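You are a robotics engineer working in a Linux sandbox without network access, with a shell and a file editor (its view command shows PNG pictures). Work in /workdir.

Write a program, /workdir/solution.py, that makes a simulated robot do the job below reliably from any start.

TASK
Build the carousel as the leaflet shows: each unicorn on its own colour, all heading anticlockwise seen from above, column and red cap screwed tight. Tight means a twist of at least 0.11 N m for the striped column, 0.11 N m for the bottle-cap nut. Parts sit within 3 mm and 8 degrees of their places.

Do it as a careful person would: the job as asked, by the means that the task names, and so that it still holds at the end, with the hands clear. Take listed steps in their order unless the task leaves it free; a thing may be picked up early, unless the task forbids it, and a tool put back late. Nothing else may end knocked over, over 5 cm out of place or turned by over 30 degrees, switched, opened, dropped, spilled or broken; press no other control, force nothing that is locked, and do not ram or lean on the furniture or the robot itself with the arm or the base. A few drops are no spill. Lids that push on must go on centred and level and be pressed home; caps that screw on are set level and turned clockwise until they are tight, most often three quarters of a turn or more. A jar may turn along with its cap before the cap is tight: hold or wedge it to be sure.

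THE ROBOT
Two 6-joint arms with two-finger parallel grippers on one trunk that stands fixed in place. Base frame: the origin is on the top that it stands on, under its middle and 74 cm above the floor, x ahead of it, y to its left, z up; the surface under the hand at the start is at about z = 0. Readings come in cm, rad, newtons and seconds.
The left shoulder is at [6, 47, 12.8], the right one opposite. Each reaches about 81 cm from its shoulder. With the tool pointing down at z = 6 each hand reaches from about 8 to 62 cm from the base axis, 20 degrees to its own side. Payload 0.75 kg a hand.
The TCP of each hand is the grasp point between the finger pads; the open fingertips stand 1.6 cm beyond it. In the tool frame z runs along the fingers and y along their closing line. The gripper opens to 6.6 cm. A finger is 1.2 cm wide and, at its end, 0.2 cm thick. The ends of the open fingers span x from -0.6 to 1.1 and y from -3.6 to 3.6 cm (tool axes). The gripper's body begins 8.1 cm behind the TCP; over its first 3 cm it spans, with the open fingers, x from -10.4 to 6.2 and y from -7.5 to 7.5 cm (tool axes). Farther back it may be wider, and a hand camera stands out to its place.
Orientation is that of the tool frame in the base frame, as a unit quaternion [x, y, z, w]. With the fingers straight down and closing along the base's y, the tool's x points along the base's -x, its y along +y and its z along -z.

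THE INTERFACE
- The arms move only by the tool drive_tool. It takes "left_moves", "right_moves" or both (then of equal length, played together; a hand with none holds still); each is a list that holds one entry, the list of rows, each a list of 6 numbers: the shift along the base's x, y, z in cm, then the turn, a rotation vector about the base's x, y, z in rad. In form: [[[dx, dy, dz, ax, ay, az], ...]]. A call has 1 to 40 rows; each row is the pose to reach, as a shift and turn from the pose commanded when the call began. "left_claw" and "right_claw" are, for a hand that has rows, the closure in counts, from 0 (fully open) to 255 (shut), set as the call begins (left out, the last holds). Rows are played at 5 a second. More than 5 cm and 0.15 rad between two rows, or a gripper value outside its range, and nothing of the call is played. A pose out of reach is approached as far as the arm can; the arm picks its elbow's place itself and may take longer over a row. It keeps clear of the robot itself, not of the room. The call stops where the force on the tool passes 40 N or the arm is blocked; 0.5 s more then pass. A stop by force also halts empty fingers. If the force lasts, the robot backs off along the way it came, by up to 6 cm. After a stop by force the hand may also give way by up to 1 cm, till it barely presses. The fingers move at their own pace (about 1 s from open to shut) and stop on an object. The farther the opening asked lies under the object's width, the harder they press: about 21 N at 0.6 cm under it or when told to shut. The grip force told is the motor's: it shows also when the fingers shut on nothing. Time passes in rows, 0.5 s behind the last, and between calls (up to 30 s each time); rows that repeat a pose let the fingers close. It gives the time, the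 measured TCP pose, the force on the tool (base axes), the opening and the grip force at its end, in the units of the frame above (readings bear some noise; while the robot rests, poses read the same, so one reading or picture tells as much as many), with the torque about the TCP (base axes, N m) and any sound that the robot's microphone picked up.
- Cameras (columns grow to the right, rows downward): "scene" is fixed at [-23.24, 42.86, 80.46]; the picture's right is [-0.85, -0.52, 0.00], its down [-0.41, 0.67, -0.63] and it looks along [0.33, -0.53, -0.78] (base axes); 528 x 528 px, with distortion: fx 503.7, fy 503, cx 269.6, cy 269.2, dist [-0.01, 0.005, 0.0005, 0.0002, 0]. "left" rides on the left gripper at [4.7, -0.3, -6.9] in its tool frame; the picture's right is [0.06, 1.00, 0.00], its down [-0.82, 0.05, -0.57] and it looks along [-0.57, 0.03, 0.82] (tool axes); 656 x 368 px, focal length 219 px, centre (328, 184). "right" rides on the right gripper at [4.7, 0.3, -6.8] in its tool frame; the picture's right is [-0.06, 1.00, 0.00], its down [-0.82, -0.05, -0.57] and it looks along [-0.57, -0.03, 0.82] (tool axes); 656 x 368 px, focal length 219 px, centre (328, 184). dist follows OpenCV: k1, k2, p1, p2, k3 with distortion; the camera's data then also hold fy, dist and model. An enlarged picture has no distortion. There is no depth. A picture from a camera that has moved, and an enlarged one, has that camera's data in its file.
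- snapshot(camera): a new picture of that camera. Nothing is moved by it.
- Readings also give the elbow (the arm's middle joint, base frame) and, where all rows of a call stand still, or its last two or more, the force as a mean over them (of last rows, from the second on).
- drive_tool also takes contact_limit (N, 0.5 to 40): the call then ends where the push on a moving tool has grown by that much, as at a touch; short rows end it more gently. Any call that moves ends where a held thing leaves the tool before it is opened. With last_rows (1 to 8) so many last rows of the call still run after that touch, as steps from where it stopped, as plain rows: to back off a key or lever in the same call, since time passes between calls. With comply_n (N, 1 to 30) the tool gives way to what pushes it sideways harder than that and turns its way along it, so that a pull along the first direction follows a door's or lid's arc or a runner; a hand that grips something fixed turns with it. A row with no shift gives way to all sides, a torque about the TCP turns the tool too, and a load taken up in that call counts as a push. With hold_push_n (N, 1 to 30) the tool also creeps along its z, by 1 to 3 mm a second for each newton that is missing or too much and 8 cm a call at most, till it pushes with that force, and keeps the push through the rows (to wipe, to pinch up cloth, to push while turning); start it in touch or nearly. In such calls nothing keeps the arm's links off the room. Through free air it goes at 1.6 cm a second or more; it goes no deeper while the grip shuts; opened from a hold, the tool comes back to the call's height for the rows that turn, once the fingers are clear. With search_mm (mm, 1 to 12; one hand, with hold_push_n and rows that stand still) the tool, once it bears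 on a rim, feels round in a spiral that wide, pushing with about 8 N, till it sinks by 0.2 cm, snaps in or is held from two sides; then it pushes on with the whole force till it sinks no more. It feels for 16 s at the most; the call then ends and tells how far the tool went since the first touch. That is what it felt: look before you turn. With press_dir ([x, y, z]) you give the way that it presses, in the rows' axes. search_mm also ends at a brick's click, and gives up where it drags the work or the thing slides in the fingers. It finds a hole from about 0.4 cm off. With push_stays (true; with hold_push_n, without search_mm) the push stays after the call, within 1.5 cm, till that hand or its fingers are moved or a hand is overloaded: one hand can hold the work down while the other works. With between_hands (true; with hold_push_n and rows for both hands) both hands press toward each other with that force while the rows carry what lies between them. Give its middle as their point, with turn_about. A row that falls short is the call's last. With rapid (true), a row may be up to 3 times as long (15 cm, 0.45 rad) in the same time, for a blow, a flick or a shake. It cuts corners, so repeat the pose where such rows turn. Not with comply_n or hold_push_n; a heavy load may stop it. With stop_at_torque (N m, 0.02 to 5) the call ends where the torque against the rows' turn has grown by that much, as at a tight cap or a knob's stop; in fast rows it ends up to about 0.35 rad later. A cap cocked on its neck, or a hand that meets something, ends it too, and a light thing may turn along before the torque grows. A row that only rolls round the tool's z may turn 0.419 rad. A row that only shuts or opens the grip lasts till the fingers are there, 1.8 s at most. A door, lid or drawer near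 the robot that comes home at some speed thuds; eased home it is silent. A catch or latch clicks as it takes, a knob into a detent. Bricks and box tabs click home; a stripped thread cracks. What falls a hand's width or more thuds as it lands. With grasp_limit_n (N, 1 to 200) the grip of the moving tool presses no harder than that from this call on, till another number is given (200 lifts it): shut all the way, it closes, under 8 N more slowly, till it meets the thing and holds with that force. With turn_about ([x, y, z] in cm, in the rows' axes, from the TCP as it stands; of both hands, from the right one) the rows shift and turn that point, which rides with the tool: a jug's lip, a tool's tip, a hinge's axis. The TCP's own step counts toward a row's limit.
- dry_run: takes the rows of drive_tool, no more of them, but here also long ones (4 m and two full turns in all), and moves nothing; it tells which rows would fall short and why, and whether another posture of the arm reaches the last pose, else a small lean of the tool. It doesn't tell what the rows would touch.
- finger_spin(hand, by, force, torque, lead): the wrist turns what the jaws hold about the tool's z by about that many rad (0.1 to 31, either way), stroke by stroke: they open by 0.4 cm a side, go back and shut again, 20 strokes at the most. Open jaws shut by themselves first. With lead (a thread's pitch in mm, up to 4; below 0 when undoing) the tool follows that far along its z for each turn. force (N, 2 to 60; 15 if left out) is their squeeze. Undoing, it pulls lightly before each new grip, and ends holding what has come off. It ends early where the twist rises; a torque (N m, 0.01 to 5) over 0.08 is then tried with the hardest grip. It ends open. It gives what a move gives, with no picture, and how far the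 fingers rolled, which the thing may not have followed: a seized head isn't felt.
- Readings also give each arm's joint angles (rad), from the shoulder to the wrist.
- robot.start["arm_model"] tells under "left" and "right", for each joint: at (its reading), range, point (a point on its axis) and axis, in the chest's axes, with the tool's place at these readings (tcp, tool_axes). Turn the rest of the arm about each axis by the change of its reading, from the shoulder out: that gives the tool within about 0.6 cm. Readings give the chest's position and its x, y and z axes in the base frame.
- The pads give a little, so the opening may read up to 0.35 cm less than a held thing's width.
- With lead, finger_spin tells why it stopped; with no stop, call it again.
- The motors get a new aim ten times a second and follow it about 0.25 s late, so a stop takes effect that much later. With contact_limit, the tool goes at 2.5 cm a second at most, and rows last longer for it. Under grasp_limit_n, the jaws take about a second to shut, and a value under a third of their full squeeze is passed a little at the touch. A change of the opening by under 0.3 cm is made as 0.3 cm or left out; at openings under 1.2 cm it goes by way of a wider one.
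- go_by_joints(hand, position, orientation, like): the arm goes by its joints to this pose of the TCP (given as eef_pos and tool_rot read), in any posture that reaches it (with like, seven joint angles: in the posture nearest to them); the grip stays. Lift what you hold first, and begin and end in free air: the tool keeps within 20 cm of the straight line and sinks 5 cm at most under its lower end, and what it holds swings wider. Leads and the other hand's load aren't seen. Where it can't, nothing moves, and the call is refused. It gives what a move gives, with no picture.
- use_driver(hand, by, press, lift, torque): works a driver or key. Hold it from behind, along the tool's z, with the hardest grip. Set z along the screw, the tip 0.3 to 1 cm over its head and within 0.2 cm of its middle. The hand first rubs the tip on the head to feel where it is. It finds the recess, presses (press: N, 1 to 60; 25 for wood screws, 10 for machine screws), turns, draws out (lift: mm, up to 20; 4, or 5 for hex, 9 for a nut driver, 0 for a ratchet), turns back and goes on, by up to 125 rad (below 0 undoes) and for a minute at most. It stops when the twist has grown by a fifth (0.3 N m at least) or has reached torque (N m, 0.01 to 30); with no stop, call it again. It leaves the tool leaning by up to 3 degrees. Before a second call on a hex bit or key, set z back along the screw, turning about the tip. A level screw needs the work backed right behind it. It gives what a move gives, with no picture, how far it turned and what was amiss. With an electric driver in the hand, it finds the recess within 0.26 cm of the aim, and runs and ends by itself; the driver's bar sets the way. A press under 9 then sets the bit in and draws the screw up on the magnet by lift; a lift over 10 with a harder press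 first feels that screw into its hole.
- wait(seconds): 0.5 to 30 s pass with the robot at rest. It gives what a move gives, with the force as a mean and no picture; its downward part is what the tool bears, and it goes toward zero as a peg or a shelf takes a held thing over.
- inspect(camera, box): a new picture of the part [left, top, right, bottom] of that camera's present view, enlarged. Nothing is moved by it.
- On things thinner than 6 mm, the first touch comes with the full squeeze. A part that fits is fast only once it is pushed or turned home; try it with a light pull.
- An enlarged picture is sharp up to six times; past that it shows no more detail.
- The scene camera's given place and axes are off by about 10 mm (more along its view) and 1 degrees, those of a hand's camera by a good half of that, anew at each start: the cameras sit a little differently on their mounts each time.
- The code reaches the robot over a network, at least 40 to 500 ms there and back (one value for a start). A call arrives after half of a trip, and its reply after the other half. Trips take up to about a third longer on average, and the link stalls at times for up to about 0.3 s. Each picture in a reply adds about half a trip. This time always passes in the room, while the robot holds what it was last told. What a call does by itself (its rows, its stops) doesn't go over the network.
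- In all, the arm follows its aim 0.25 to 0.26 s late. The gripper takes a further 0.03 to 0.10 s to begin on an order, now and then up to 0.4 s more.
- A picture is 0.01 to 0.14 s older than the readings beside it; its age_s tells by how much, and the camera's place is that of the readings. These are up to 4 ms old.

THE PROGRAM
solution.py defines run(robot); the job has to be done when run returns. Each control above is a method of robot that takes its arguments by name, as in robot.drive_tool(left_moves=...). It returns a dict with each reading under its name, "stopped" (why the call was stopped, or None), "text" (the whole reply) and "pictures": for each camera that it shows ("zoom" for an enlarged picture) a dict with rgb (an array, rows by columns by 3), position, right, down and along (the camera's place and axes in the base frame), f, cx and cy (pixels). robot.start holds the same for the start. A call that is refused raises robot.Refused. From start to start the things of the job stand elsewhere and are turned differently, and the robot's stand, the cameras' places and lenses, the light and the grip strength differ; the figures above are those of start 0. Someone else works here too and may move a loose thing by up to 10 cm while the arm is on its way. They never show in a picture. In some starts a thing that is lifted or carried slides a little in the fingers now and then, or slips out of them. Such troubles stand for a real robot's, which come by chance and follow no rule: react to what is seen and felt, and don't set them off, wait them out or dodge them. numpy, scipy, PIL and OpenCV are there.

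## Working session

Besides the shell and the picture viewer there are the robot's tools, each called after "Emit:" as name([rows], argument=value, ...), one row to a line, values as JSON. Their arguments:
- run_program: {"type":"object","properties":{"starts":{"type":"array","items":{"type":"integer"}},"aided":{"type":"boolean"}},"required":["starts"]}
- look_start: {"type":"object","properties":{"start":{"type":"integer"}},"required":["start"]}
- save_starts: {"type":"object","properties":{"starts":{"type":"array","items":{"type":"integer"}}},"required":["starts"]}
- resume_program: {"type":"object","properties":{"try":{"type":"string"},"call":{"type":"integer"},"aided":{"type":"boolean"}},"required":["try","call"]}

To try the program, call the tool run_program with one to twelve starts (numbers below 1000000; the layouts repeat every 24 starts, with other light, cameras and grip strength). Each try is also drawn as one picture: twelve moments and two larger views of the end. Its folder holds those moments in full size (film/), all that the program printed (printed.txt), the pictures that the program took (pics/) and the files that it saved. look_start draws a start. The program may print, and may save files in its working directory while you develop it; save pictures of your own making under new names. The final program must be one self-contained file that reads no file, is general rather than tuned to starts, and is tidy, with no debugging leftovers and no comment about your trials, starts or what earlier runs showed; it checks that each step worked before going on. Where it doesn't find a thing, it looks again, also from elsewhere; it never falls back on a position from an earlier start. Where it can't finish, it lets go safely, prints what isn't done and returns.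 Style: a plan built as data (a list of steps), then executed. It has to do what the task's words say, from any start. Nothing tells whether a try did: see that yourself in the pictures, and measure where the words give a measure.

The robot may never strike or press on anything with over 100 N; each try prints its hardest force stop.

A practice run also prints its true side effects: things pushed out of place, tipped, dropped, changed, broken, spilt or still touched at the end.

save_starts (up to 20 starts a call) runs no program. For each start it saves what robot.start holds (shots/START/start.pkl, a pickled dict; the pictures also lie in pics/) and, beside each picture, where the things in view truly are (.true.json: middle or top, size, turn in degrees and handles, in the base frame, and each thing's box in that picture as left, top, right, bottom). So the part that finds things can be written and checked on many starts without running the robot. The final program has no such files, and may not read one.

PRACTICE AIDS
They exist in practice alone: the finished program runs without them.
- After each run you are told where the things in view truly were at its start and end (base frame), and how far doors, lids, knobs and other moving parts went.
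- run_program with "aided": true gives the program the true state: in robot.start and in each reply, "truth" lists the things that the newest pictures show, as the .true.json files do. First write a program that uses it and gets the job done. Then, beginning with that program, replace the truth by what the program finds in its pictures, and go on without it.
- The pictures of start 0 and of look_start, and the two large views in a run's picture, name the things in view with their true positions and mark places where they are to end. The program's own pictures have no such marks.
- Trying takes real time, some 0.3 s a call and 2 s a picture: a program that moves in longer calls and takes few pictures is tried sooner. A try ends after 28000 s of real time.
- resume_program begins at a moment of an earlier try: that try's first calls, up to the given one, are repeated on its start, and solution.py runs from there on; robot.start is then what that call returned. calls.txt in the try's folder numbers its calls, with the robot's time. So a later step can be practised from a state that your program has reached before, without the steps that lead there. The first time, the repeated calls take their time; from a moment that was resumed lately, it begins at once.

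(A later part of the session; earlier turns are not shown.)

```bash
cd /workdir/s; cat c_parts.py d_arm.py
```

```text
# ---------------------------------------------------------------- the parts
# Each has its origin in the middle of its underside. level is where that lies in the finished carousel.

COLOURS = ['pink', 'yellow', 'green', 'blue', 'purple']  # the deck's fields, anticlockwise
STUD = .39
TIP = 1.6  # the fingertips, beyond the grasp point
SQUASH = .7  # how much thinner a unicorn looks between the fingers
OWN_SHRINK = .12  # keeps a part from hiding its own outline
FLOOR, SLOT_RADIUS, SLOT_TOP = .44, 5.605, 1.61  # on the deck


def rings(n, *sizes):
    return np.concatenate([ring(n) * radius + z * UP for radius, z in sizes])


def stud_outline(low, top, eye):
    end = circle(.29, top, 16, '!wood').facing(eye, -1, .2)
    return flanks(STUD, low + .3, top - .2, eye, 20, '!wood') + [end]


def bore_outline(top):
    return [circle(.44, top - .11, 20, darker=1), circle(.56, top, 20, 'wood', 'wood', weight=.3)]


class Part:
    """A round part made of upright cylinders: radius, bottom, top, and the place of the axis if it is off the middle."""
    name, solids, level, turns, lean = '', [], 0., [0], .03
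    thread = 0.  # how far it screws down
    flat, play = False, (.35, (.06, .06, .03))  # play: how far off its pose in the fingers may be
    feel, bite = [(0, -.8)], .35  # its way in (to the side, up) from where it begins to engage; how deep it must get
    asides = [0]  # how far to the side the hand goes for a look at it
    width, hold, pitches = 0., (0, 0, 0), [0]  # between the pads; the pad's point that meets the axis, and how high

    def __init__(self):
        self.T, self.held = None, False
        self.cylinders = [(solid + (0, 0))[:5] for solid in self.solids]
        self.skin = np.concatenate([ring(int(7 + 4 * r)) * r + [x, y, z] for r, low, high, x, y in self.cylinders
                                    for z in np.linspace(low, high, int((high - low) / (1 + r / 2)) + 2)])

    @property
    def size(self):
        return np.ptp(self.skin, axis=0).max()

    @property
    def broad(self):
        return self.size > 13

    @property
    def slack(self):
        """How far off a guess of its turn may be, about each of its axes."""
        return np.array([self.lean, self.lean, .3 if len(self.turns) > 1 else .001])

    @property
    def place(self):
        return self.T[:3, 3]

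    def frame(self, margin=1.):
        """Points around the part, for a picture to take in."""
        return moved(self.T, self.skin + margin * np.sign(self.skin - self.skin.mean(0)))

    def grasp(self, yaw, pitch=0):
        """A tool pose, in the part's frame, for taking it."""
        x, z, height = self.hold
        return hand_pose(height * UP, yaw, pitch) @ pose((-x, 0, -z))

    def grasps(self):
        return [self.grasp(yaw, pitch) for pitch in self.pitches for yaw in range(0, 360, 15)]

    def clearance(self, grasp):
        """How far above this grasp the fingertips clear the part."""
        return max(self.skin[:, 2].max() - grasp[2, 3] + TIP, 2.5)

    def squared(self, grip):
        """The pose in the tool frame that the shutting fingers push the part into."""
        z = unit(grip[:3, 2] * [1, 0, 1])
        x = unit(np.cross(grip[:3, 1] * [not self.flat, 1, not self.flat], z))
        return pose(grip[:3, 3] * [1, 0, 1], np.c_[x, np.cross(z, x), z])

    def distance(self, X):
        """How far points lie outside the part."""
        sides = np.array([(norm(X[:, :2] - [x, y]) - r, np.maximum(low - X[:, 2], X[:, 2] - high))
                          for r, low, high, x, y in self.cylinders])
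        return (np.linalg.norm(sides.clip(0), axis=1) + sides.max(1).clip(None, 0)).min(0)

    def hides(self, X, eye, shrink=0.):
        """Whether the part stands between points and the eye."""
        way, hidden = eye - X, np.zeros(len(X), bool)
        rise = np.where(np.abs(way[:, 2]) < 1e-6, 1e-6, way[:, 2])
        for r, low, high, x, y in self.cylinders:
            enter, leave = np.sort([(low + shrink - X[:, 2]) / rise, (high - shrink - X[:, 2]) / rise], axis=0).clip(0, 1)
            off = X[:, :2] - [x, y]
            nearest = np.clip(-(off * way[:, :2]).sum(1) / (norm(way[:, :2]) ** 2 + 1e-9), enter, leave)
            hidden |= (leave > enter) & (norm(off + way[:, :2] * nearest[:, None]) < r - shrink)
        return hidden

    def outline(self, eye):
        edges = merged(self.edges(eye))
        hidden = self.hides(np.concatenate([edge.X for edge in edges]), eye, OWN_SHRINK)
        for edge, gone in zip(edges, np.split(hidden, np.cumsum([len(edge.X) for edge in edges]))):
            edge.shown &= ~gone
        return edges


class Base(Part):
    name, solids = 'base', [(8, 0, 1.8), (7.7, 1.8, 2.2), (7.18, 2.2, 2.7), (6.9, 2.7, 3.03), (STUD + .15, 3.03, 7.6)]
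    spots = [(rings(6, (3, 3), (6, 3)), 'wood', 1), (rings(16, (7.4, 2.2)), 'wood', 1), (rings(20, (9.2, 1.5)), '!wood', .85)]

    def edges(self, eye):
        upper = rounded_rim(7.18, 3.03, .44, eye, 90, 'wood', '!wood')
        behind = upper.X + (upper.X - eye) * ((upper.X[:, 2] - 2.1) / (eye[2] - upper.X[:, 2]))[:, None]
        upper.shown &= norm(behind[:, :2]) > 8
        return [rounded_rim(8, 2.2, .445, eye, 90, 'wood', '!wood'), upper,
                circle(7.18, 2.2, 70, 'wood', 'wood', weight=.3).facing(eye, 1, .3),
                circle(STUD, 3.03, 12, '!wood', 'wood', weight=.5).facing(eye)] + stud_outline(3.03, 7.6, eye)

    def outline(self, eye):
        edges = self.edges(eye)
        for edge in edges[:3]:
            edge.shown &= ~self.hides(edge.X, eye, OWN_SHRINK)
        return edges


class Spacer(Part):
    name, solids, level, lean = 'spacer', [(1.3, 0, 1.4)], 3.03, .3
    width, hold, pitches = 2.6, (.35, 1, .95), [0, 15, 30]
    spots = [(rings(6, (.2, 1.25)), 'hole', .9), (rings(10, (.95, 1.4)), 'wood', 1), (rings(10, (.95, 1.4)), '!hole', .9)]

    def edges(self, eye):
        return [circle(1.3, 1.4, 50, 'wood'), circle(1.3, 0, 50, 'wood', weight=.4).facing(eye, 1, .1),
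                *flanks(1.3, .1, 1.3, eye, 8, 'wood'), *bore_outline(1.4)]


class Deck(Part):
    name, level, turns = 'deck', 4.43, range(0, 360, 15)
    width, hold, pitches = 2.8, (.35, 1, 1.45), [0, 15]
    solids = [(7, 0, FLOOR), (1.4, FLOOR, 2)] + [
        (.56, FLOOR, SLOT_TOP, *moved(yawed(72 * k), [SLOT_RADIUS, y, 0])[:2]) for k in range(5) for y in (-.35, .35)]
    spots = [(np.array([r * bearing(72 * k + a) + FLOOR * UP for r in (2.8, 5.9) for a in (-22, 22)]), colour, 1)
             for k, colour in enumerate(COLOURS)]

    @staticmethod
    def slot(colour):
        """Where the unicorn of that colour stands on the deck."""
        return yawed(72 * COLOURS.index(colour)) @ yawed(90, (SLOT_RADIUS, 0, .4))

    def edges(self, eye):
        edges = [circle(7, FLOOR, 70, 'white', '!white', weight=.3).facing(eye, -1),
                 circle(7, 0, 70, 'grey', weight=.3).facing(eye, 1, .3), circle(1.4, 2, 40, 'wood'), *bore_outline(2)]
        half = np.pi / 5 - .037
        for k, colour in enumerate(COLOURS):
            middle, u, v = 2 * np.pi * k / 5, bearing(72 * k), bearing(72 * k + 90)
            mouth = u * SLOT_RADIUS + SLOT_TOP * UP
            edges.append(circle(6.8, FLOOR, 20, colour, '!' + colour, arc=(middle - .93 * half, middle + .93 * half)))
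            for sign in (-1, 1):
                spoke = bearing(np.degrees(middle + sign * half))
                edges.append(line(2 * spoke + FLOOR * UP, 6.5 * spoke + FLOOR * UP, 14, sign * np.cross(UP, spoke),
                                  colour, '!' + colour))
                for out, along, n in ((.172 * u, .38 * v, 8), (.476 * v, .12 * u, 3)):
                    side = mouth + sign * out
                    edges.append(line(side - along, side + along, n, sign * unit(out), 'any', colour, darker=1))
                for out, along, n in ((.495 * u, .7 * v, 10), (.8 * v, .42 * u, 6)):
                    side = mouth + sign * out
                    edges.append(line(side - along, side + along, n, sign * unit(out), colour, colour,
                                      darker=-1).facing(eye, 1, .2))
        return edges


class Column(Part):
    name, solids, level = 'column', [(1.25, 0, 8.5), (STUD, 8.5, 12.4)], 6.5
    width, hold, thread = 2.5, (.25, 0, 7), .5
    side = np.outer(np.linspace(.8, 6.5, 13), UP)
    spots = [(side, 'purple', .6), (side, '!purple', .3), (rings(8, (.9, 8.5)), 'wood', .9),
             (rings(10, (2.4, 8.5)), '!purple', .85)]

    def edges(self, eye):
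        return [circle(1.235, 8.5, 40, 'wood'), circle(1.235, 0, 40, 'wood', weight=.5).facing(eye, 1, .05),
                *flanks(1.255, .6, 8, eye, 40, 'purple white'), *stud_outline(8.5, 12.4, eye)]


class Canopy(Part):
    name, level = 'canopy', 13.27
    width, hold, pitches, feel, bite = 2.7, (.35, 1, 4.15), [15, 25], [(0, -2.7)], 2.2
    solids = [(7.2, 0, .96), (5.2, .96, 1.7), (3.2, 1.7, 2.5), (1.348, 2.5, 4.8)]
    roof = np.r_[rings(17, (3.5, 2.4)), rings(23, (6.3, 1.3))]
    spots = [(roof, 'pink', .6), (roof, '!pink', .35), (roof, 'pink white', 1), (rings(6, (.95, 4.8)), 'wood', .9),
             (rings(14, (8.3, .5)), '!pink', 1)]

    def edges(self, eye):
        apex, slope = 3.7 * UP, .381
        rim, distance = circle(7.2, .96, 120, 'pink white', '!pink'), max(norm(eye[:2]), 1e-6)
        rim.shown &= slope * rim.out @ eye + eye[2] > apex[2]
        edges = [rim, circle(7.2, 0, 90, 'pink white', '!pink').facing(eye, 1, .3), *flanks(7.2, .05, .7, eye, 14, 'pink white', '!pink'),
                 circle(1.348, 4.8, 40, 'wood'), circle(1.348, 3.19, 30, 'wood', 'pink white', weight=.5).facing(eye),
                 *flanks(1.348, 3.4, 4.7, eye, 6, 'wood', '!wood'), *bore_outline(4.8)]
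        cosine = (apex[2] - eye[2]) / slope / distance
        for sign in (-1, 1) if abs(cosine) < .9 else ():
            u = bearing(np.degrees(np.arctan2(eye[1], eye[0]) + sign * np.arccos(cosine)))
            edges.append(line(apex + 1.6 * (u - slope * UP), apex + 7 * (u - slope * UP), 24, unit(slope * u + UP), 'pink white', '!pink'))
        return edges


class Cap(Part):
    name, solids, level, lean = 'cap', [(1.5, 0, 1.4)], 18.07, .3
    width, hold, pitches, thread, bite = 3, (.3, 1, .95), [0, 15, 30, 37], .4, .22
    spots = [(rings(4, (.4, 1.4), (1.1, 1.4)), 'red', 1), (rings(10, (2.6, .7)), '!red', .9)]

    def edges(self, eye):
        return [rounded_rim(1.47, 1.4, .1, eye, 50, 'ribs', '!red'), circle(1.5, 0, 50, 'ribs', '!red').facing(eye),
                *flanks(1.5, .1, 1.2, eye, 12, 'ribs', '!red')]


class Unicorn(Part):
    """A flat figure on a stick, heading along its x."""
    turns, width, hold, asides = range(0, 360, 15), .35, (.35, .8, 4.1), [4.5, -4.5]
    flat, play = True, ((.3, .03, .3), (.008, .06, .008))
    feel, bite = [(0, -.15), (.3, -.2), (-.3, -.25), (.3, -.3), (0, -.35), (0, -1.1)], .6
    # Runs of its rim: paint, half the thickness, corners (x, z).
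    rim = [('wood', .145, [(-.45, 3.3), (-.45, .14), (-.3, 0), (.3, 0), (.45, .14)]),
           ('coat', .2, [(.45, 3.32), (.71, 2.28), (.91, 2.18), (1.11, 2.29), (1.03, 3.3), (1.48, 3.16), (1.39, 2.42),
                         (1.58, 2.26), (1.79, 2.37), (1.92, 3.38), (1.4, 3.74), (1.49, 4.03), (1.42, 4.63), (1.58, 5.13),
                         (2.21, 4.95), (2.43, 5.12), (2.42, 5.41)]),
           ('horn', .145, [(1.73, 5.94), (2.06, 7.11)]),
           ('coat', .2, [(1.42, 6.13), (1.15, 6.12), (.93, 6.53)]),
           ('grey', .155, [(.91, 6.2), (.68, 6.08)]),
           ('coat', .2, [(-.06, 4.94), (-1.12, 4.83)]),
           ('grey', .155, [(-1.47, 4.69), (-2.21, 4.59), (-2.4, 4.34), (-2.28, 3.33), (-2.1, 3.33), (-1.82, 4.08)]),
           ('coat', .2, [(-1.68, 4.17), (-1.65, 3.87), (-1.54, 3.49), (-2.14, 2.4), (-1.99, 2.19), (-1.75, 2.21),
                         (-1.09, 3.32)])]
    solids = [(.45, 0, 3.3), (.8, 2.2, 4.8, -1.6, 0), (.8, 3.3, 5.5), (.8, 2.2, 7.1, 1.6, 0)]

    def __init__(self, colour):
        super().__init__()
        self.colour, self.name = colour, f'{colour} unicorn'
        self.corners = np.array([(x, 0, z) for _, _, run in self.rim for x, z in run])
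        self.sides = [(colour if paint == 'coat' else paint, half) for paint, half, run in self.rim for _ in run]
        self.skin = np.concatenate([self.corners + [0, y, 0] for y in (-.2, .2)])
        figure = np.ones((500, 500), np.uint8)
        cv2.fillPoly(figure, [np.round(self.corners[:, ::2] * 40 + [250, 100]).astype(np.int32)], 0)
        self.outside = (cv2.distanceTransform(figure, cv2.DIST_L2, 5) - cv2.distanceTransform(1 - figure, cv2.DIST_L2, 5)) / 40
        body = [(-1.3, 4.2), (-.9, 3.7), (0, 3.6), (.9, 3.8), (1, 4.5), (1.2, 5.3), (1.9, 5.4), (-1.8, 2.6), (1.6, 2.9)]
        self.spots = [(np.array([(x, 0, z) for x, z in body]), colour, 1),
                      (np.array([(x, y, 6) for x in (-1.5, 0) for y in (-1.3, 1.3)] + [(-3.4, 0, 4), (3.4, 0, 4)]),
                       '!' + colour, .7),
                      (np.array([(1.7, 0, 6.2), (1.85, 0, 6.6)]), 'gold', .8)]

    def grasps(self):
        return [self.grasp(yaw, pitch) for yaw in (0, 180) for pitch in (-27, 27)]

    def off_rim(self, X):
        cell = X[..., ::2] * 40 + [250, 100]
        within = cell.clip(0, 499)
        return self.outside[within[..., 1].astype(int), within[..., 0].astype(int)] + norm(cell - within) / 40

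    def distance(self, X):
        return np.hypot(self.off_rim(X).clip(0), (np.abs(X[:, 1]) - .2).clip(0))

    def hides(self, X, eye, shrink=0.):
        way = unit(eye - X)
        drift = np.where(np.abs(way[:, 1]) < 1e-4, 1e-4, way[:, 1])
        half = np.abs(X[:, 1]) - .005 if shrink == OWN_SHRINK else .2
        enter, leave = np.sort([(-half - X[:, 1]) / drift, (half - X[:, 1]) / drift], axis=0).clip(0, norm(X) + 7)
        rays = X + way * np.linspace(enter, leave, 24)[..., None]
        return (leave > enter) & (self.off_rim(rays) < .05 - shrink).any(0)

    def edges(self, eye):
        near = np.array([0, np.sign(eye[1]) or 1, 0])
        ends = np.roll(self.corners, -1, 0)
        outs = unit(np.cross([0, 1, 0], ends - self.corners))
        seen = ((eye - self.corners) * outs).sum(1) > 0
        edges = []
        for k, (a, b, out, (paint, half)) in enumerate(zip(self.corners, ends, outs, self.sides)):
            half *= SQUASH if self.held else 1
            paints = (paint, '!' + paint if paint == self.colour else 'any')
            a, b, n = .95 * a + .05 * b, .05 * a + .95 * b, int(norm(b - a) / .12) + 2
            if seen[k]:
                edges.append(line(a - half * near, b - half * near, n, -near, *paints))
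            if seen[k] != (abs(eye[1]) > half):
                edges.append(line(a + half * near, b + half * near, n, near if seen[k] else out, *paints))
            corner, before = self.corners[k], self.sides[k - 1][0]
            if seen[k] and seen[k - 1] and before != paint:
                edges.append(line(corner - .08 * near, corner + .08 * near, 3, unit(a - b), paint, before))
< truncated lines 284-397 >
...p.zeros(12)  # each joint's offset, then its sag under load
        self.lens = View(robot.start['pictures'][side]).moved(inv(self.chain(self.q)[0]))  # in the tool frame
        self.sign = np.sign(self.shoulder[1])
        self.clockwise = np.sign(self.axes[5] @ self.home[:3, 2])  # the sense of the last joint
        self.tint = np.ones(3, np.float32)  # the camera's colour cast
        self.aim, self.trim = self.q, np.zeros(6)  # the joints' command, and how far off it they were found to rest
        self.cleared = {}  # what the robot has told about poses near its shoulder
        self.load, self.grip = None, None  # the part in the hand, and its pose in the tool frame

    def reading(self, name):
        return np.array(self.readings[f'{self.side}_{name}'])

    def call(self, control, **arguments):
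        try:
            reply = getattr(self.robot, control)(**arguments)
        except self.robot.Refused as refusal:
            raise Trouble(f'the {self.side} arm refused: {refusal}') from None
        self.readings.update({key: value for key, value in reply.items() if key != 'pictures'})
        if self.load:
            self.load.T = self.tool @ self.grip
        return reply

    def chain(self, q):
        """The tool's pose and Jacobian of a flawless arm."""
        T, pivots, axes = np.eye(4), np.zeros((6, 3)), np.zeros((6, 3))
        for i in range(6):
            pivots[i], axes[i] = moved(T, self.pivots[i]), T[:3, :3] @ self.axes[i]
            R = cv2.Rodrigues(axes[i] * (q[i] - self.zero[i]))[0]
            T = pose(pivots[i] - R @ pivots[i], R) @ T
        T = T @ self.home
        return T, np.r_[np.cross(axes, T[:3, 3] - pivots).T, axes.T]

    def bend(self, q):
        """By how much the joints stand off their readings."""
        T, J = self.chain(q)
        load = J.T @ np.r_[-UP, np.cross(T[:3, :3] @ [-1, 0, -12], -UP)] / 40
        return self.flaws[:6] + self.flaws[6:] * load

    def tool_at(self, q):
        return self.chain(q + self.bend(q))[0]

    @property
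    def q(self):
        q = self.reading('joint angles')[JOINTS]
        T, J = self.chain(q)
        return q + np.linalg.lstsq(J[:3], self.reading('eef_pos') - T[:3, 3], rcond=.05)[0]

    @property
    def tool(self):
        return self.tool_at(self.q)

    @property
    def opening(self):
        return float(self.reading('opening'))

    def holds(self, part):
        return max(.35 * part.width, part.width - .45) < self.opening < part.width + .25

    def solve(self, T, near=None):
        """The joint readings that put the tool at T, or None if it is out of reach."""
        wrist = moved(T, [0, 0, -norm(self.home[:3, 3] - self.pivots[4])]) - self.shoulder
        if norm(wrist) > norm(self.pivots[2] - self.shoulder) + norm(self.pivots[4] - self.pivots[2]) - .4:
            return None
        if near is None:
            was = self.pivots[4] - self.shoulder
            swing = wrap(np.arctan2(wrist[1], wrist[0]) - np.arctan2(was[1], was[0])) * self.axes[0, 2]
            q = np.array([self.zero[0] + swing, norm(wrist) / 30 - 1.5, 3.6 - norm(wrist) / 22, 0, 1.5, 0])
            q[5] = rotvec(inv(self.chain(q)[0]) @ T)[2] * self.clockwise
        else:
            q = near + self.bend(near)
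        weights = np.repeat([1, 20], 3)
        for _ in range(40):
            there, J = self.chain(q)
            miss, J = gap_to(there, T) * weights, J * weights[:, None]
            if norm(miss) < .003:
                q = q - self.bend(q - self.bend(q))
                q = wrap(q) if near is None else q
                return q if (q > self.limits[:, 0] + .03).all() and (q < self.limits[:, 1] - .03).all() else None
            step = np.linalg.solve(J.T @ J + .3 * np.eye(6), J.T @ miss)
            q += step * min(1, .4 / np.abs(step).max())
        return None

    def ease(self, q):
        """A mark for a posture: 0 for a comfortable one, less for one that is stretched or twisted."""
        return -float(3 * ramp(q[2], .7, .2) + ramp(abs(q[3]), .5, 1.8) + 2 * ramp(q[4], .7, .3) + ramp(q[4], 1.9, 2.2)
                      + ramp(abs(q[5]), .5, 3) + ramp(abs(q[5]), 2.8, 3))

    def clears_itself(self, T):
        """Whether the hand gets down to T without meeting the robot's own body."""
        key, q = T.round(1).tobytes(), self.solve(T)
        if key not in self.cleared and q[2] > 2.2:
            poses = [self.chain(p)[0] for p in np.linspace(self.aim, self.solve(raised(T, 7), q), 12)]
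            rows = [gap_to(poses[0], there).tolist() for there in poses[1:] + [raised(self.chain(q)[0], -.7)]]
            self.cleared[key] = f'{len(rows)} (' not in self.call('dry_run', **{f'{self.side}_moves': [rows]})['text']
        return self.cleared.get(key, True)

    def straight(self, q, T, pace=1.):
        """Joint readings along the straight way from q to T, or None."""
        start, path = self.tool_at(q), []
        gap = gap_to(start, T)
        n = int(max(norm(gap[:3]) / pace, norm(gap[3:]) / .1)) + 1
        for i in range(n):
            q = self.solve(between(start, T, (i + 1) / n), q)
            if q is None:
                return None
            path.append(q)
        return path

    def rows(self, a, b):
        """How many rows the way by the joints from a to b takes at full pace."""
        poses = [self.chain(q)[0] for q in np.linspace(a, b, 9)]
        gaps = np.array([gap_to(A, B) for A, B in zip(poses, poses[1:])])
        return int(8 * max(norm(gaps[:, :3]).max() / 3.5, norm(gaps[:, 3:]).max() / .115)) + 1

    def droop(self, q):
        """By how much the joints rest off their command, and the half width of their friction."""
        sag = np.array([0, .0155 + .016 * q[1], .0065, 0, 0, 0])
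        return sag + self.trim, np.array([.003, .006 + .6 * sag[1], .007, .003, .005, .004])

    def anchor(self):
        """Gives the arm a known command that leaves it where it is."""
        self.trim *= 0
        aim = self.q - self.droop(self.q)[0]
        T = self.chain(aim)[0]
        with suppress(Trouble):
            self.call('go_by_joints', hand=self.side, position=T[:3, 3].tolist(), like=self.reading('joint angles').tolist(),
                      orientation=Rotation.from_matrix(T[:3, :3]).as_quat().tolist())
            self.aim = aim

    def steps(self, a, b):
        """The joint commands that lead from a to b in rows of a length that is allowed."""
        gap = gap_to(self.chain(a)[0], self.chain(b)[0])
        rows = abs(b[5] - a[5]) / .4 if (a[:5] == b[:5]).all() else max(norm(gap[:3]) / 4.7, norm(gap[3:]) / .145)
        return np.linspace(a, b, int(rows) + 2)[1:]

    def command(self, aims, opening=None, **options):
        """Plays a list of joint commands. Tells why it was stopped, if it was."""
        if opening is not None:
            options[f'{self.side}_claw'] = int(round(255 * (1 - min(opening, OPEN) / OPEN)))
        aims = [aim for a, b in zip([self.aim, *aims], aims) for aim in self.steps(a, b)]
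        for first in range(0, len(aims), 24):
            start, batch = self.chain(self.aim)[0], aims[first:first + 24]
            rows = [gap_to(start, self.chain(aim)[0]).tolist() for aim in batch]
            stopped, self.aim = self.call('drive_tool', **{f'{self.side}_moves': [rows]}, **options)['stopped'], batch[-1]
            if stopped:
                self.aim = self.q
                self.anchor()
            if self.load and not self.holds(self.load):
                raise Trouble(f'the {self.load.name} slipped out of the {self.side} hand')
            if stopped:
                return stopped

    def play(self, path, **options):
        """Moves along a list of joint readings, with the joints' sag and friction made up for."""
        path = [self.q, *path, path[-1]]
        steps = np.diff(path[:-1], axis=0)
        aims = []
        for q, step in zip(path, [steps[0], *steps, steps[-1]]):
            sag, friction = self.droop(q)
            aims.append(q - sag + .9 * friction * np.clip(step / (.2 * np.abs(step[:5]).max() + .0003), -1, 1))
        return self.command(aims + [path[-1] - sag], **options)

    def way_to(self, *poses, pace=1.):
        path = [self.q]
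        for T in poses:
            leg = self.straight(path[-1], T, pace)
            if leg is None:
                raise Trouble(f'the {self.side} hand cannot reach that far')
            path += leg
        return path[1:]

    def slide(self, T, pace=1., **options):
        return self.play(self.way_to(T, pace=pace), **options)

    def settle(self, T, within=.12, rise=1.):
        """Comes down to T through free air, again and again until it rests near enough."""
        path = self.way_to(T)
        for _ in range(5):
            if self.play(path):
                raise Trouble(f'the {self.side} hand met something')
            self.trim = np.clip(self.trim + .7 * (self.q - path[-1]), -.02, .02)
            miss = norm(gap_to(self.tool, T) * [1, 1, .5, 5, 5, 2])
            if miss < within:
                break
            if miss > .8:
                self.anchor()
            top = self.straight(path[-1], raised(T, rise), 2) or path
            aside = np.maximum(.012 - np.abs(top[-1] - path[-1]), 0) * np.sign(self.q - path[-1])
            path = [path[-1] + share * (top[-1] - path[-1] + aside) for share in (.5, 1, .75, .5, .25, 0)]
        if norm(gap_to(self.tool, T)[:3]) > .7:
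            raise Trouble(f'the {self.side} hand does not get to its place')

    def set_opening(self, opening):
        if abs(opening - self.opening) > .1:
            self.command([self.aim] * (5 if abs(opening - self.opening) > 2.5 else 3), opening)

    def wind_back(self):
        """Turns the last joint alone anticlockwise, as far as it goes."""
        self.command([np.r_[self.aim[:5], -self.clockwise * ROLL]])

    def circling(self, axis, turns, push):
        """Leans down by push (cm), and gives the commands that then turn the hand clockwise about an upright axis."""
        path, start = [self.q], raised(self.tool, -push)
        for turn in turns:
            path.append(self.solve(pose(axis - turn * LEAD * UP, -turn * UP) @ pose(-axis) @ start, path[-1]))
            if path[-1] is None:
                raise Trouble(f'the {self.side} hand cannot turn that far')
        sag, friction = self.droop(path[0])
        aims = np.array(path) - sag + friction * np.sign(path[1] - path[0]) * [0, 1, 1, 0, 0, 0]
        self.command([aims[:2].mean(0), aims[1]])
        return list(aims[2:])

    def relax(self):
        self.command([self.q - self.droop(self.q)[0]] * 2)

    def spin(self, axis, push):
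        """Turns as far as the wrist goes. Tells whether the twist rose before that."""
        angle = max(ROLL - self.clockwise * self.q[5], .1)
        stopped = self.command(self.circling(axis, np.linspace(0, angle, int(angle / .14) + 2), push), stop_at_torque=.1)
        self.relax()
        return bool(stopped)

    def wring(self, axis, push, wanted):
        """Turns on in small steps until the wrist bears the twist wanted. Gives the most that it bore twice running."""
        twists = [0]
        for aim in self.circling(axis, np.arange(0, 1.2, .05), push):
            self.command([aim] * 2)
            twists.append(-self.reading('wrist_torque') @ self.tool[:3, 2])
            if min(twists[-2:]) > wanted:
                break
        self.relax()
        return np.minimum(twists[1:], twists[:-1]).max()

    def aimed(self, point, yaw, elevation, distance, off=20):
        """The tool pose from which the camera looks down at a point, off degrees beside the fingers' direction."""
        T, slope = hand_pose((0, 0, 0), yaw, 90 - elevation - off), np.radians(elevation)
        eye = point - distance * (bearing(yaw) * np.cos(slope) - UP * np.sin(slope))
        return shifted(T, eye - moved(T, self.lens.T[:3, 3]))

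    def heading(self, point):
        """The yaw of the way from the shoulder to a point."""
        return np.degrees(np.arctan2(point[1] - self.shoulder[1], point[0] - self.shoulder[0]))

    def body(self):
        """Points on the hand and the forearm."""
        tool = self.tool
        forearm = np.linspace(moved(tool, [0, 0, -20]), self.reading('elbow'), 10)
        return np.concatenate([moved(tool, piece) for piece in hand_pieces(self.opening)]
                              + [forearm + 3 * way for way in np.r_[np.eye(3), -np.eye(3)]])

    def picture(self, box=None):
        """A picture whose camera pose is given in the tool frame, as mounted by design."""
        if box is None:
            view = View(self.call('snapshot', camera=self.side)['pictures'][self.side])
        else:
            view = View(self.call('inspect', camera=self.side, box=[int(round(b)) for b in box])['pictures']['zoom'])
        return view.moved(inv(self.chain(self.q)[0]))

    def find_mount(self):
        """Works out from the fingers' outlines how the camera really sits on the hand."""
        self.set_opening(OPEN)
        self.lens = self.picture()
        middle = self.lens.project([0, 0, 0])
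        shots = [(self.lens, self.opening)]
        for opening in (4.5, 2.5):
            self.set_opening(opening)
            shots.append((self.picture(np.r_[middle - [131, 74], middle + [131, 74]]), self.opening))
        fits = [Fit([self.lens], lambda eye: finger_outline(shots[0][1]), pose((x, y, z)), (.5, .01))
                for x in (-.7, 0, .7) for y in (-.7, 0, .7) for z in (-.4, .4)]
        best = max(fits, key=lambda fit: fit.support)
        x = np.r_[best.T[:3, 3], rotvec(best.T)]
        for reach in (4, 2):
            finds = [find_edges(view, finger_outline(opening), pose(x[:3], x[3:]), reach)[0] for view, opening in shots]

            def misses(x):
                return np.concatenate([x / np.repeat([.45, .01], 3)] + [
                    ((uv - view.project(moved(pose(x[:3], x[3:]), X))) * normal).sum(1) / .4
                    for (view, _), (X, uv, normal, _) in zip(shots, finds)])
            x = least_squares(misses, x, loss='soft_l1').x
        self.lens = self.lens.moved(inv(pose(x[:3], x[3:])))
        cover_fingers(self.lens, OPEN)
        return best.share

    def look(self, at=None):
        """A view in the base frame with the fingers masked, enlarged to the points given."""
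        tool, box = self.tool, None
        if at is not None:
            size = np.array(self.lens.covered.shape[::-1])
            uv = self.lens.project(moved(inv(tool), at)).clip(0, size)
            span = np.maximum(uv.max(0) - uv.min(0), size / 5)
            span = size * (span / size).max()
            corner = ((uv.max(0) + uv.min(0) - span) / 2).clip(0, size - span)
            box = np.r_[corner, corner + span] if span[0] < .9 * size[0] else None
        view = self.picture(box)
        view.T, view.image = self.lens.T, view.image / self.tint
        cover_fingers(view, self.opening)
        view.arm, view.q = self, self.q
        return view.moved(tool)
```

```bash
cd /workdir/s; sed -n 283,330p c_parts.py; sed -n 1,72p d_arm.py; cat e_cell.py
```

```text
                edges.append(line(corner - .08 * near, corner + .08 * near, 3, unit(a - b), paint, before))
        return edges


class Trunk(Part):
    name, solids = 'trunk', [(5.7, 0, 8), (3.3, 8, 56), (8.5, 0, 16, 4, 47), (8.5, 0, 16, 4, -47)]


# ---------------------------------------------------------------- finding parts

def paint_scores(views, part, places, turn):
    """How much the pictures look like the part at each of these places, from 0 to 1."""
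    total, count = np.zeros(len(places)), np.zeros(len(places))
    for view in views:
        score, shown = np.ones(len(places)), []
        spread = int(round(.2 * view.focal / max(view.T[2, 3], 12)))
        for points, paint, expected in part.spots:
            uv, wanted = view.project(places[:, None] + moved(turn, points)), paint[0] != '!'
            sees, match = view.sees(uv), view.paint(paint, spread * wanted)[view.pixels(uv)]
            score *= np.minimum((match * sees).sum(1) / np.maximum(sees.sum(1), 1) / expected, 1.05)
            shown.append(sees.mean(1))
        weight = (np.min(shown, axis=0) > .3) * np.mean(shown, axis=0) ** 2
        total += score * weight
        count += weight
    return total / (count + .4)


def candidates(views, part, low, high, others=(), most=3):
    """The likeliest upright poses of a part between two corners and clear of other parts, best first, with scores."""
    step = np.clip(part.size / 14, .3, 1.)
    places = np.stack(np.meshgrid(*[np.arange(a, b + .01, step) for a, b in zip(low, high)]), -1).reshape(-1, 3)
    points, paint, _ = part.spots[0]
    if not part.broad:
        middle = places + points.mean(0) * UP
        places = places[sum(view.paint(paint, 6)[view.pixels(view.project(middle))] for view in views) > .3]
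    for other in others:
        places = places[other.distance(moved(inv(other.T), places + .3 * UP)) > .8]
    if not len(places):
        return []
    scores = np.array([paint_scores(views, part, places, yawed(turn)) for turn in part.turns])
    found = []
    while len(found) < most and scores.max() > .08:
        turn, k = np.unravel_index(scores.argmax(), scores.shape)
        found.append((scores[turn, k], yawed(part.turns[turn], places[k])))
        scores[:, norm(places - places[k]) < part.size / 2] = 0
    return found


# ---------------------------------------------------------------- the arms

JOINTS = [0, 1, 3, 4, 5, 6]
OPEN = 6.6
ROLL = 2.8  # how far the wrist turns either way
LEAD = .125 / (2 * np.pi)  # the threads' way for each radian


def finger_outline(opening):
    """The edges of both fingers that the hand's camera sees, in the tool frame."""
    edges = []
    for sign in (-1, 1):
        near, far, root, back, heel = (np.array([x, sign * (y + opening / 2), z]) for x, y, z in (
            (.99, -.005, 1.61), (.031, -.018, 1.594), (-1.549, .426, -2.7), (.989, .193, 1.61), (1.557, 1.432, -1.2)))
        edges += [line(.9 * near + .1 * far, .1 * near + .9 * far, 14, (0, -sign, 0), 'black', 'lit', darker=1),
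                  line(.97 * far + .03 * root, root, 40, (0, -sign, 0), 'black', 'lit', darker=1),
                  line(.97 * back + .03 * heel, heel, 40, (1, 0, 0), 'black', 'lit', darker=1)]
    return edges


def cover_fingers(view, opening):
    """Masks the fingers in a view from their own hand, given in the tool frame."""
    corners = np.array([(.99, 0, 1.61), (.03, 0, 1.59), (-2.7, .75, -5.8), (-2.7, 20, -5.8), (1.8, 40, -2.3),
                        (1.8, 1.9, -2.3), (.99, .19, 1.61)]) + [0, opening / 2, 0]
    for sign in (-1, 1):
        uv = np.round(view.project(corners * [1, sign, 1])).clip(-30000, 30000).astype(np.int32)
        cv2.fillPoly(view.covered, [uv], 1)
        cv2.polylines(view.covered, [uv], True, 1, 5)


# The hand's convex pieces, each between two rectangles (x, x, y, y, z): finger, its root, rail, camera, motor, wrist.
HAND = np.array([((0, 1, 0, .2, TIP), (-2.7, 2.8, 0, 3.2, -6)), ((-2.7, 2.8, 0, 3.2, -6), (-2.7, 2.8, 0, 3.2, -8)),
                 ((-2.7, 2.7, -7.5, 7.5, -8.1), (-3.5, 3.5, -7.5, 7.5, -12)),
                 ((3.2, 6.2, -2.2, 2.2, -6.5), (3.2, 6.5, -2.2, 2.2, -11)),
                 ((-10.4, -3.5, -2.5, 2.5, -9), (-10.4, -3.5, -2.5, 2.5, -15)),
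                 ((-3.5, 3.5, -3.5, 3.5, -12), (-3.5, 3.5, -3.5, 3.5, -23))])


def hand_pieces(opening):
    """Points that fill each piece of the hand."""
    pieces = [np.array([(x, y, z) for x0, x1, y0, y1, z in np.linspace(*piece, 4)
                        for x in (x0, (x0 + x1) / 2, x1) for y in (y0, (y0 + y1) / 2, y1)]) for piece in HAND]
    return [(piece + [0, opening / 2, 0]) * [1, sign, 1] for piece in pieces[:2] for sign in (-1, 1)] + pieces[2:]


def hand_distance(X, opening):
    """How far points, given in the tool frame, lie from the hand."""
    x, y, z = X[:, 0], np.abs(X[:, 1]) - opening / 2 * (np.arange(len(HAND)) < 2)[:, None], X[:, 2]
    front, back = HAND.transpose(1, 2, 0)[..., None]
    x0, x1, y0, y1, z0 = front + (back - front) * ramp(z, front[4], back[4])
    return np.sqrt(((x - x.clip(x0, x1)) ** 2 + (y - y.clip(y0, y1)) ** 2 + (z - z0) ** 2).min(0))


class Arm:
    """One arm with its camera. Its poses are the true ones, as far as the flaws of its joints are known."""

    def __init__(self, robot, readings, side):
        self.robot, self.readings, self.side = robot, readings, side
        model = robot.start['arm_model'][side]
        chest = pose(readings['chest position'], np.transpose(readings['chest axes']))
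        self.zero, self.limits = np.array(model['at'])[JOINTS], np.array(model['range'])[JOINTS]
        self.limits[3:5] = [-1.9, 1.9], [.3, self.limits[4, 1]]
        self.pivots = moved(chest, model['point'])[JOINTS]
        self.axes = unit(np.array(model['axis'])[JOINTS] @ chest[:3, :3].T)
        self.home = chest @ pose(model['tcp'], Rotation.from_matrix(np.transpose(model['tool_axes'])).as_matrix())
        self.shoulder = self.pivots[1]
        self.flaws = np.zeros(12)  # each joint's offset, then its sag under load
        self.lens = View(robot.start['pictures'][side]).moved(inv(self.chain(self.q)[0]))  # in the tool frame
        self.sign = np.sign(self.shoulder[1])
        self.clockwise = np.sign(self.axes[5] @ self.home[:3, 2])  # the sense of the last joint


# ---------------------------------------------------------------- the table and the ways about it

BOARD = .6  # the top of the boards that the parts lie on


class Cell:
    """Both arms, and what is known of the parts on the table."""

    def __init__(self, robot):
        readings = dict(robot.start)
        self.arms = [Arm(robot, readings, side) for side in ('left', 'right')]
        self.base, self.deck, self.canopy, self.column = Base(), Deck(), Canopy(), Column()
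        self.unicorns, self.cap, self.spacer = [Unicorn(colour) for colour in COLOURS], Cap(), Spacer()
        self.parts = [self.base, self.deck, self.canopy, self.column, *self.unicorns, self.cap, self.spacer]
        self.fixtures = [Trunk()]
        self.fixtures[0].T = pose()
        self.built = [self.base]

    def other(self, arm):
        return self.arms[arm is self.arms[0]]

    def known(self, *but):
        return [part for part in self.parts + self.fixtures if part.T is not None and part not in but]

    def gauge(self, arm, opening, skip=(), moving=True):
        """A function that tells how far the hand keeps from all else at a tool pose.

        For a hand that is moving, its load, the table and the other arm count as well."""
        load = arm.load if moving else None
        cloud = [moved(part.T, part.skin) for part in self.known(load, *skip)] + [self.other(arm).body()] * moving
        cloud, own = np.concatenate(cloud), np.concatenate(hand_pieces(opening) + ([moved(arm.grip, load.skin)] if load else []))
        ground = BOARD + (12.4 if self.column.T is None else 1.5) if moving else -9

        def room(T):
            near, X = moved(inv(T), cloud[norm(cloud - moved(T, [0, 0, -7])) < 20]), moved(T, own)
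            leaflet = np.maximum(30 + X[:, 2] / 3 - X[:, 0], X[:, 2] - 27.5).min()
            gaps = [4, X[:, 2].min() - ground, leaflet if leaflet > 1 else np.exp((leaflet - 1) / 6)]
            if len(near):
                gaps.append(hand_distance(near, opening).min())
                gaps += [load.distance(moved(inv(arm.grip), near)).min()] if load else []
            return min(gaps)
        return room

    def rest_pose(self, arm):
        return hand_pose((19, 28 * arm.sign, 24), -70 * arm.sign)

    def way(self, arm, goal, room):
        """Joint readings along a short way to the goal that keeps clear of everything, or None."""
        start = arm.q
        ends = [(end[:3, 3], room(end)) for end in (arm.tool_at(start), arm.tool_at(goal))]

        @cache
        def sweep(a, b):
            """The least share of the wanted gap that the hand keeps from a to b, and its path, slow where it is narrow."""
            worst, path, done, rows, gap = 1, [], 0, arm.rows(a, b), room(arm.tool_at(np.array(a)))
            while done < rows and worst > .3 and norm(np.subtract(b, a)) > .01:
                done = min(done + np.clip(gap / 2.5, .35, 1), rows)
                path.append(a + np.subtract(b, a) * done / rows)
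                there = arm.tool_at(path[-1])
                gap, wanted = room(there), min(2.5, *(.8 * had + .2 * norm(there[:3, 3] - end) for end, had in ends))
                worst = min(worst, (gap + .01) / (max(wanted, 0) + .01))
            return worst, path

        def around(q, *distances):
            """Postures above and beside this one, each after the cost of going there."""
            steps = [far * way for far in distances for way in (UP, *unit(ring(6) + .6 * UP))[:7 if far else 1]]
            return [(2 * norm(step) - step[2], tuple(p)) for step in steps
                    for p in [arm.solve(shifted(arm.tool_at(q), step), q)] if p is not None]

        best, way, first, last = .3, None, around(start, 0, 2, 4, 8, 13), around(goal, 0, 2, 4, 8, 13)
        vias = [(0, []), (15, [tuple(arm.solve(self.rest_pose(arm)))])] + [(c + 8, [v]) for c, v in around((start + goal) / 2, 10)]
        for _, stops in sorted((a + b + c, [tuple(start), p, *via, q, tuple(goal)]) for a, p in first for b, q in last for c, via in vias):
            legs = list(zip(stops, stops[1:]))
            if best < 1 and all(sweep(*leg)[0] > best for leg in legs[-1:] + legs):
                best, way = min(sweep(*leg)[0] for leg in legs), [q for leg in legs for q in sweep(*leg)[1]] or [goal]
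        return way

    def travel(self, arm, T, opening=None):
        """Takes the hand to T through free air."""
        goal = arm.solve(T)
        way = None if goal is None else self.way(arm, goal, self.gauge(arm, opening or arm.opening))
        if way is None:
            raise Trouble(f'there is no free way for the {arm.side} hand')
        arm.trim *= 0
        if arm.play(way, opening=opening) or norm(gap_to(arm.tool, T)[:3]) > 3.5:
            raise Trouble(f'the {arm.side} hand was held up on its way')

    def rest(self, arm):
        if norm(gap_to(arm.tool, self.rest_pose(arm))) > 3:
            self.travel(arm, self.rest_pose(arm))

    def free(self, arm, poses, gap=1.5):
        """Those of the tool poses that the hand can take."""
        room = self.gauge(arm, OPEN)
        return (T for T in poses if room(T) > gap and arm.solve(T) is not None)

    # ------------------------------------------------------------ seeing

    def look(self, arm, at=None):
        """A view with the other hand masked as well."""
        view, other = arm.look(at), self.other(arm)
        for piece in hand_pieces(other.opening):
            view.cover(moved(other.tool, piece))
        return view

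    def outline(self, parts, T):
        """The outline of these parts in the frame T, without what other parts hide, as a function of the eye."""
        bodies = [(part, inv(T) @ part.T) for part in self.known()]

        def outline(eye):
            edges = []
            for part, local in bodies:
                if part in parts:
                    own = merged([edge.moved(local) for edge in part.outline(moved(inv(local), eye))])
                    X = np.concatenate([edge.X for edge in own])
                    hidden = np.any([other.hides(moved(inv(L), X), moved(inv(L), eye), .04)
                                     for other, L in bodies if other is not part], axis=0)
                    for edge, gone in zip(own, np.split(hidden, np.cumsum([len(edge.X) for edge in own]))):
                        edge.shown &= ~gone
                    edges += own
            return edges
        return outline

    def put(self, part, T):
        """Notes a part's new pose. What is built moves as one."""
        if part in self.built and part.T is not None:
            move = T @ inv(part.T)
            for other in self.built:
                other.T = move @ other.T
        part.T = T

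    def search(self, views, part, low, high):
        """The best pose of a part between two corners of the table, and how well the views bear it out."""
        built = part in self.built
        others = [other for other in self.known(part, *self.built * built) if other.broad]
        best, was, level = (0, 0, None), part.T, part.level if built else BOARD - .1
        for score, guess in candidates(views, part, (*low, level), (*high, level), others):
            self.put(part, guess)
            outline = self.outline([part], guess)
            near = [view for view in views if view.sees(view.project(part.frame(0))).mean() > .4]
            if near and score > .5 * best[1]:
                starts = [guess @ yawed(turn) for turn in ((-12, 0, 12) if len(part.turns) > 1 else (0,))]
                T = max((Fit(near, outline, start, (.7, part.slack), .7) for start in starts), key=lambda fit: fit.merit).T
                fits = [Fit([view], outline, T, (.2, .02), .3) for view in near]
                share = sum(fit.support for fit in fits) / (sum(fit.sought for fit in fits) + 10)
                best = max(best, (share, score, T), key=lambda found: found[0] ** 2 * found[1])
        self.put(part, was)
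        return best

    def find_again(self, arm, part):
        """Looks for a part around where it was, from more and more sides."""
        views, middle = [], part.place
        for turn, elevation in ((0, 62), (60, 60), (-60, 60), (180, 80)):
            views += self.views_of(arm, middle, 12 + part.size / 2, [(arm.heading(middle) + turn, elevation, 32)])
            share, _, T = self.search(views, part, middle[:2] - 12, middle[:2] + 12)
            if share > .5:
                return self.put(part, T)
        raise Trouble(f'the {part.name} is nowhere to be seen')

    def locate(self, arm):
        """Finds the carousel, which may have been pushed or turned."""
        self.find_again(arm, [part for part in self.built if part.broad][-1])

    def find_base(self, view):
        """The fit of the base in a view whose pose may be well off, or None."""
        guesses = [T for _, T in candidates([view], self.base, (8, -16, 0), (32, 16, 0), most=2)]
        fits = [Fit([view], self.base.outline, shifted(T, way), (2, (.08, .08, .001)), 1.5)
                for T in guesses for way in (0 * UP, 1.5 * UP, -1.5 * UP)]
        return max((fit for fit in fits if fit.share > .6), key=lambda fit: fit.merit, default=None)

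    def calibrate(self, _):
        """Finds the base, and each arm's flaws from how the base's look changes with the posture."""
        sightings = []
        for arm in self.arms:
            arm.anchor()
            self.rest(arm)
        for arm in self.arms:
            arm.find_mount()
            arm.set_opening(OPEN)
            for turn, elevation, distance in ((0, 60, 28), (0, 45, 38), (50, 58, 24), (0, 82, 21), (-55, 60, 24), (-130, 88, 24),
                                              (110, 80, 26), (0, 55, 26)):
                middle = 2 * UP + (self.base.place if sightings else [19, 0, 0])
                poses = [arm.aimed(middle, arm.heading(middle) + arm.sign * turn, elevation, distance + more) for more in (0, 4, 8)]
                for T in self.free(arm, poses):
                    self.travel(arm, T)
                    view = self.look(arm, self.base.frame(3) if sightings else None)
                    fit = self.find_base(view)
                    if fit:
                        sightings.append((arm, view.q, inv(arm.tool_at(view.q)) @ fit.T))
                        self.adjust(sightings)
                        table = view.project(moved(fit.T, rings(60, (9.3, 0), (10, 0))))
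                        table = view.image[view.pixels(table)][view.sees(table)]
                        arm.tint *= np.median(table / (table.mean(1, keepdims=True) + 1e-3), axis=0) ** .7
                    break
            self.rest(arm)
            if sum(seen[0] is arm for seen in sightings) < 4:
                raise Trouble(f'the {arm.side} camera does not make out the base')

    def adjust(self, sightings):
        """Sets the flaws with which all sightings show one base flat on the table. Gives how far off each one is."""
        def misses(x):
            for arm, flaws in zip(self.arms, x[:24].reshape(2, 12)):
                arm.flaws = flaws
            seen = [arm.tool_at(q) @ T for arm, q, T in sightings]
            return np.concatenate([np.r_[(T[:3, 3] - [*x[24:], 0]) / .1, T[:2, 2] / .005] for T in seen] + [x[:24] / .03])
        arm, q, T = sightings[-1]
        x = least_squares(misses, np.r_[self.arms[0].flaws, self.arms[1].flaws, moved(arm.tool_at(q), T[:3, 3])[:2]],
                          x_scale=np.repeat([.03, 1], [24, 2]), ftol=1e-3, loss='soft_l1', f_scale=1.5).x
        self.base.T = pose([*x[24:], 0])
        return norm(misses(x)[:-24].reshape(-1, 5))

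    def views_of(self, arm, middle, radius, ways):
        """Views of a patch of the table from these directions: yaw, elevation and distance."""
        views = []
        for yaw, elevation, distance in ways:
            poses = [arm.aimed(np.r_[middle[:2], 3], yaw, elevation + steeper, distance + more, 20)
                     for more in (0, 4, 8) for steeper in (0, 12)]
            for T in self.free(arm, poses):
                self.travel(arm, T)
                views.append(self.look(arm, np.r_[middle[:2], 3] + ring(8) * radius))
                break
        return views

    def bare_spot(self, arm, part, avoid):
        """A pose for the part on the bare table, near where it is and far from other parts."""
        places = np.array([(x, y * arm.sign, 0) for x in range(10, 33, 2) for y in range(10, 41, 2)], float)
        radius, score = norm(part.skin[:, :2]).max(), np.zeros(len(places))
        for view in self.views_of(arm, (22, 25 * arm.sign), 18, [(arm.heading(places.mean(0)) + turn, 70, 33) for turn in (0, 60)]):
            uv = view.project(places[:, None] + rings(12, (radius / 2, 0), (radius + 1.5, 0)))
            score = np.maximum(score, (view.paint('grey')[view.pixels(uv)] * view.sees(uv)).mean(1))
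        gaps = np.min([other.distance(moved(inv(other.T), places + UP)) for other in self.known(part)], axis=0) - radius
        marks = np.minimum(gaps, 5) + np.minimum(norm(places - avoid.place), 14) - norm(places - part.place) / 4
        return [pose(places[k]) for k in np.argsort(-marks) if score[k] > .9 and gaps[k] > 2]

    def survey(self, parts):
        """Finds the loose parts."""
        sides = []
        for arm in self.arms:
            sides.append([view for x, y, yaw, elevation in ((12, 22, -90, 68), (10, 25, -175, 60), (12, 26, 90, 75), (18, 24, -5, 60))
                          for view in self.views_of(arm, (x, y * arm.sign), 18, [(yaw * arm.sign, elevation, 33)])])
            self.rest(arm)
        for part in parts:
            found = [(*self.search(views, part, (-8, 24 * arm.sign - 20), (40, 24 * arm.sign + 20)), arm, views)
                     for arm, views in zip(self.arms, sides)]
            share, score, part.T, arm, views = max(found, key=lambda f: f[0] ** 2 * f[1])
            if share < .35 and part.T is not None:
                views += self.views_of(arm, part.place, 8, [(arm.heading(part.place) + turn, 55, 24) for turn in (-70, 0, 70)])
                share, score, part.T = self.search(views, part, part.place[:2] - 10, part.place[:2] + 10)
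            if share < .3:
                raise Trouble(f'the {part.name} is nowhere to be seen')
```

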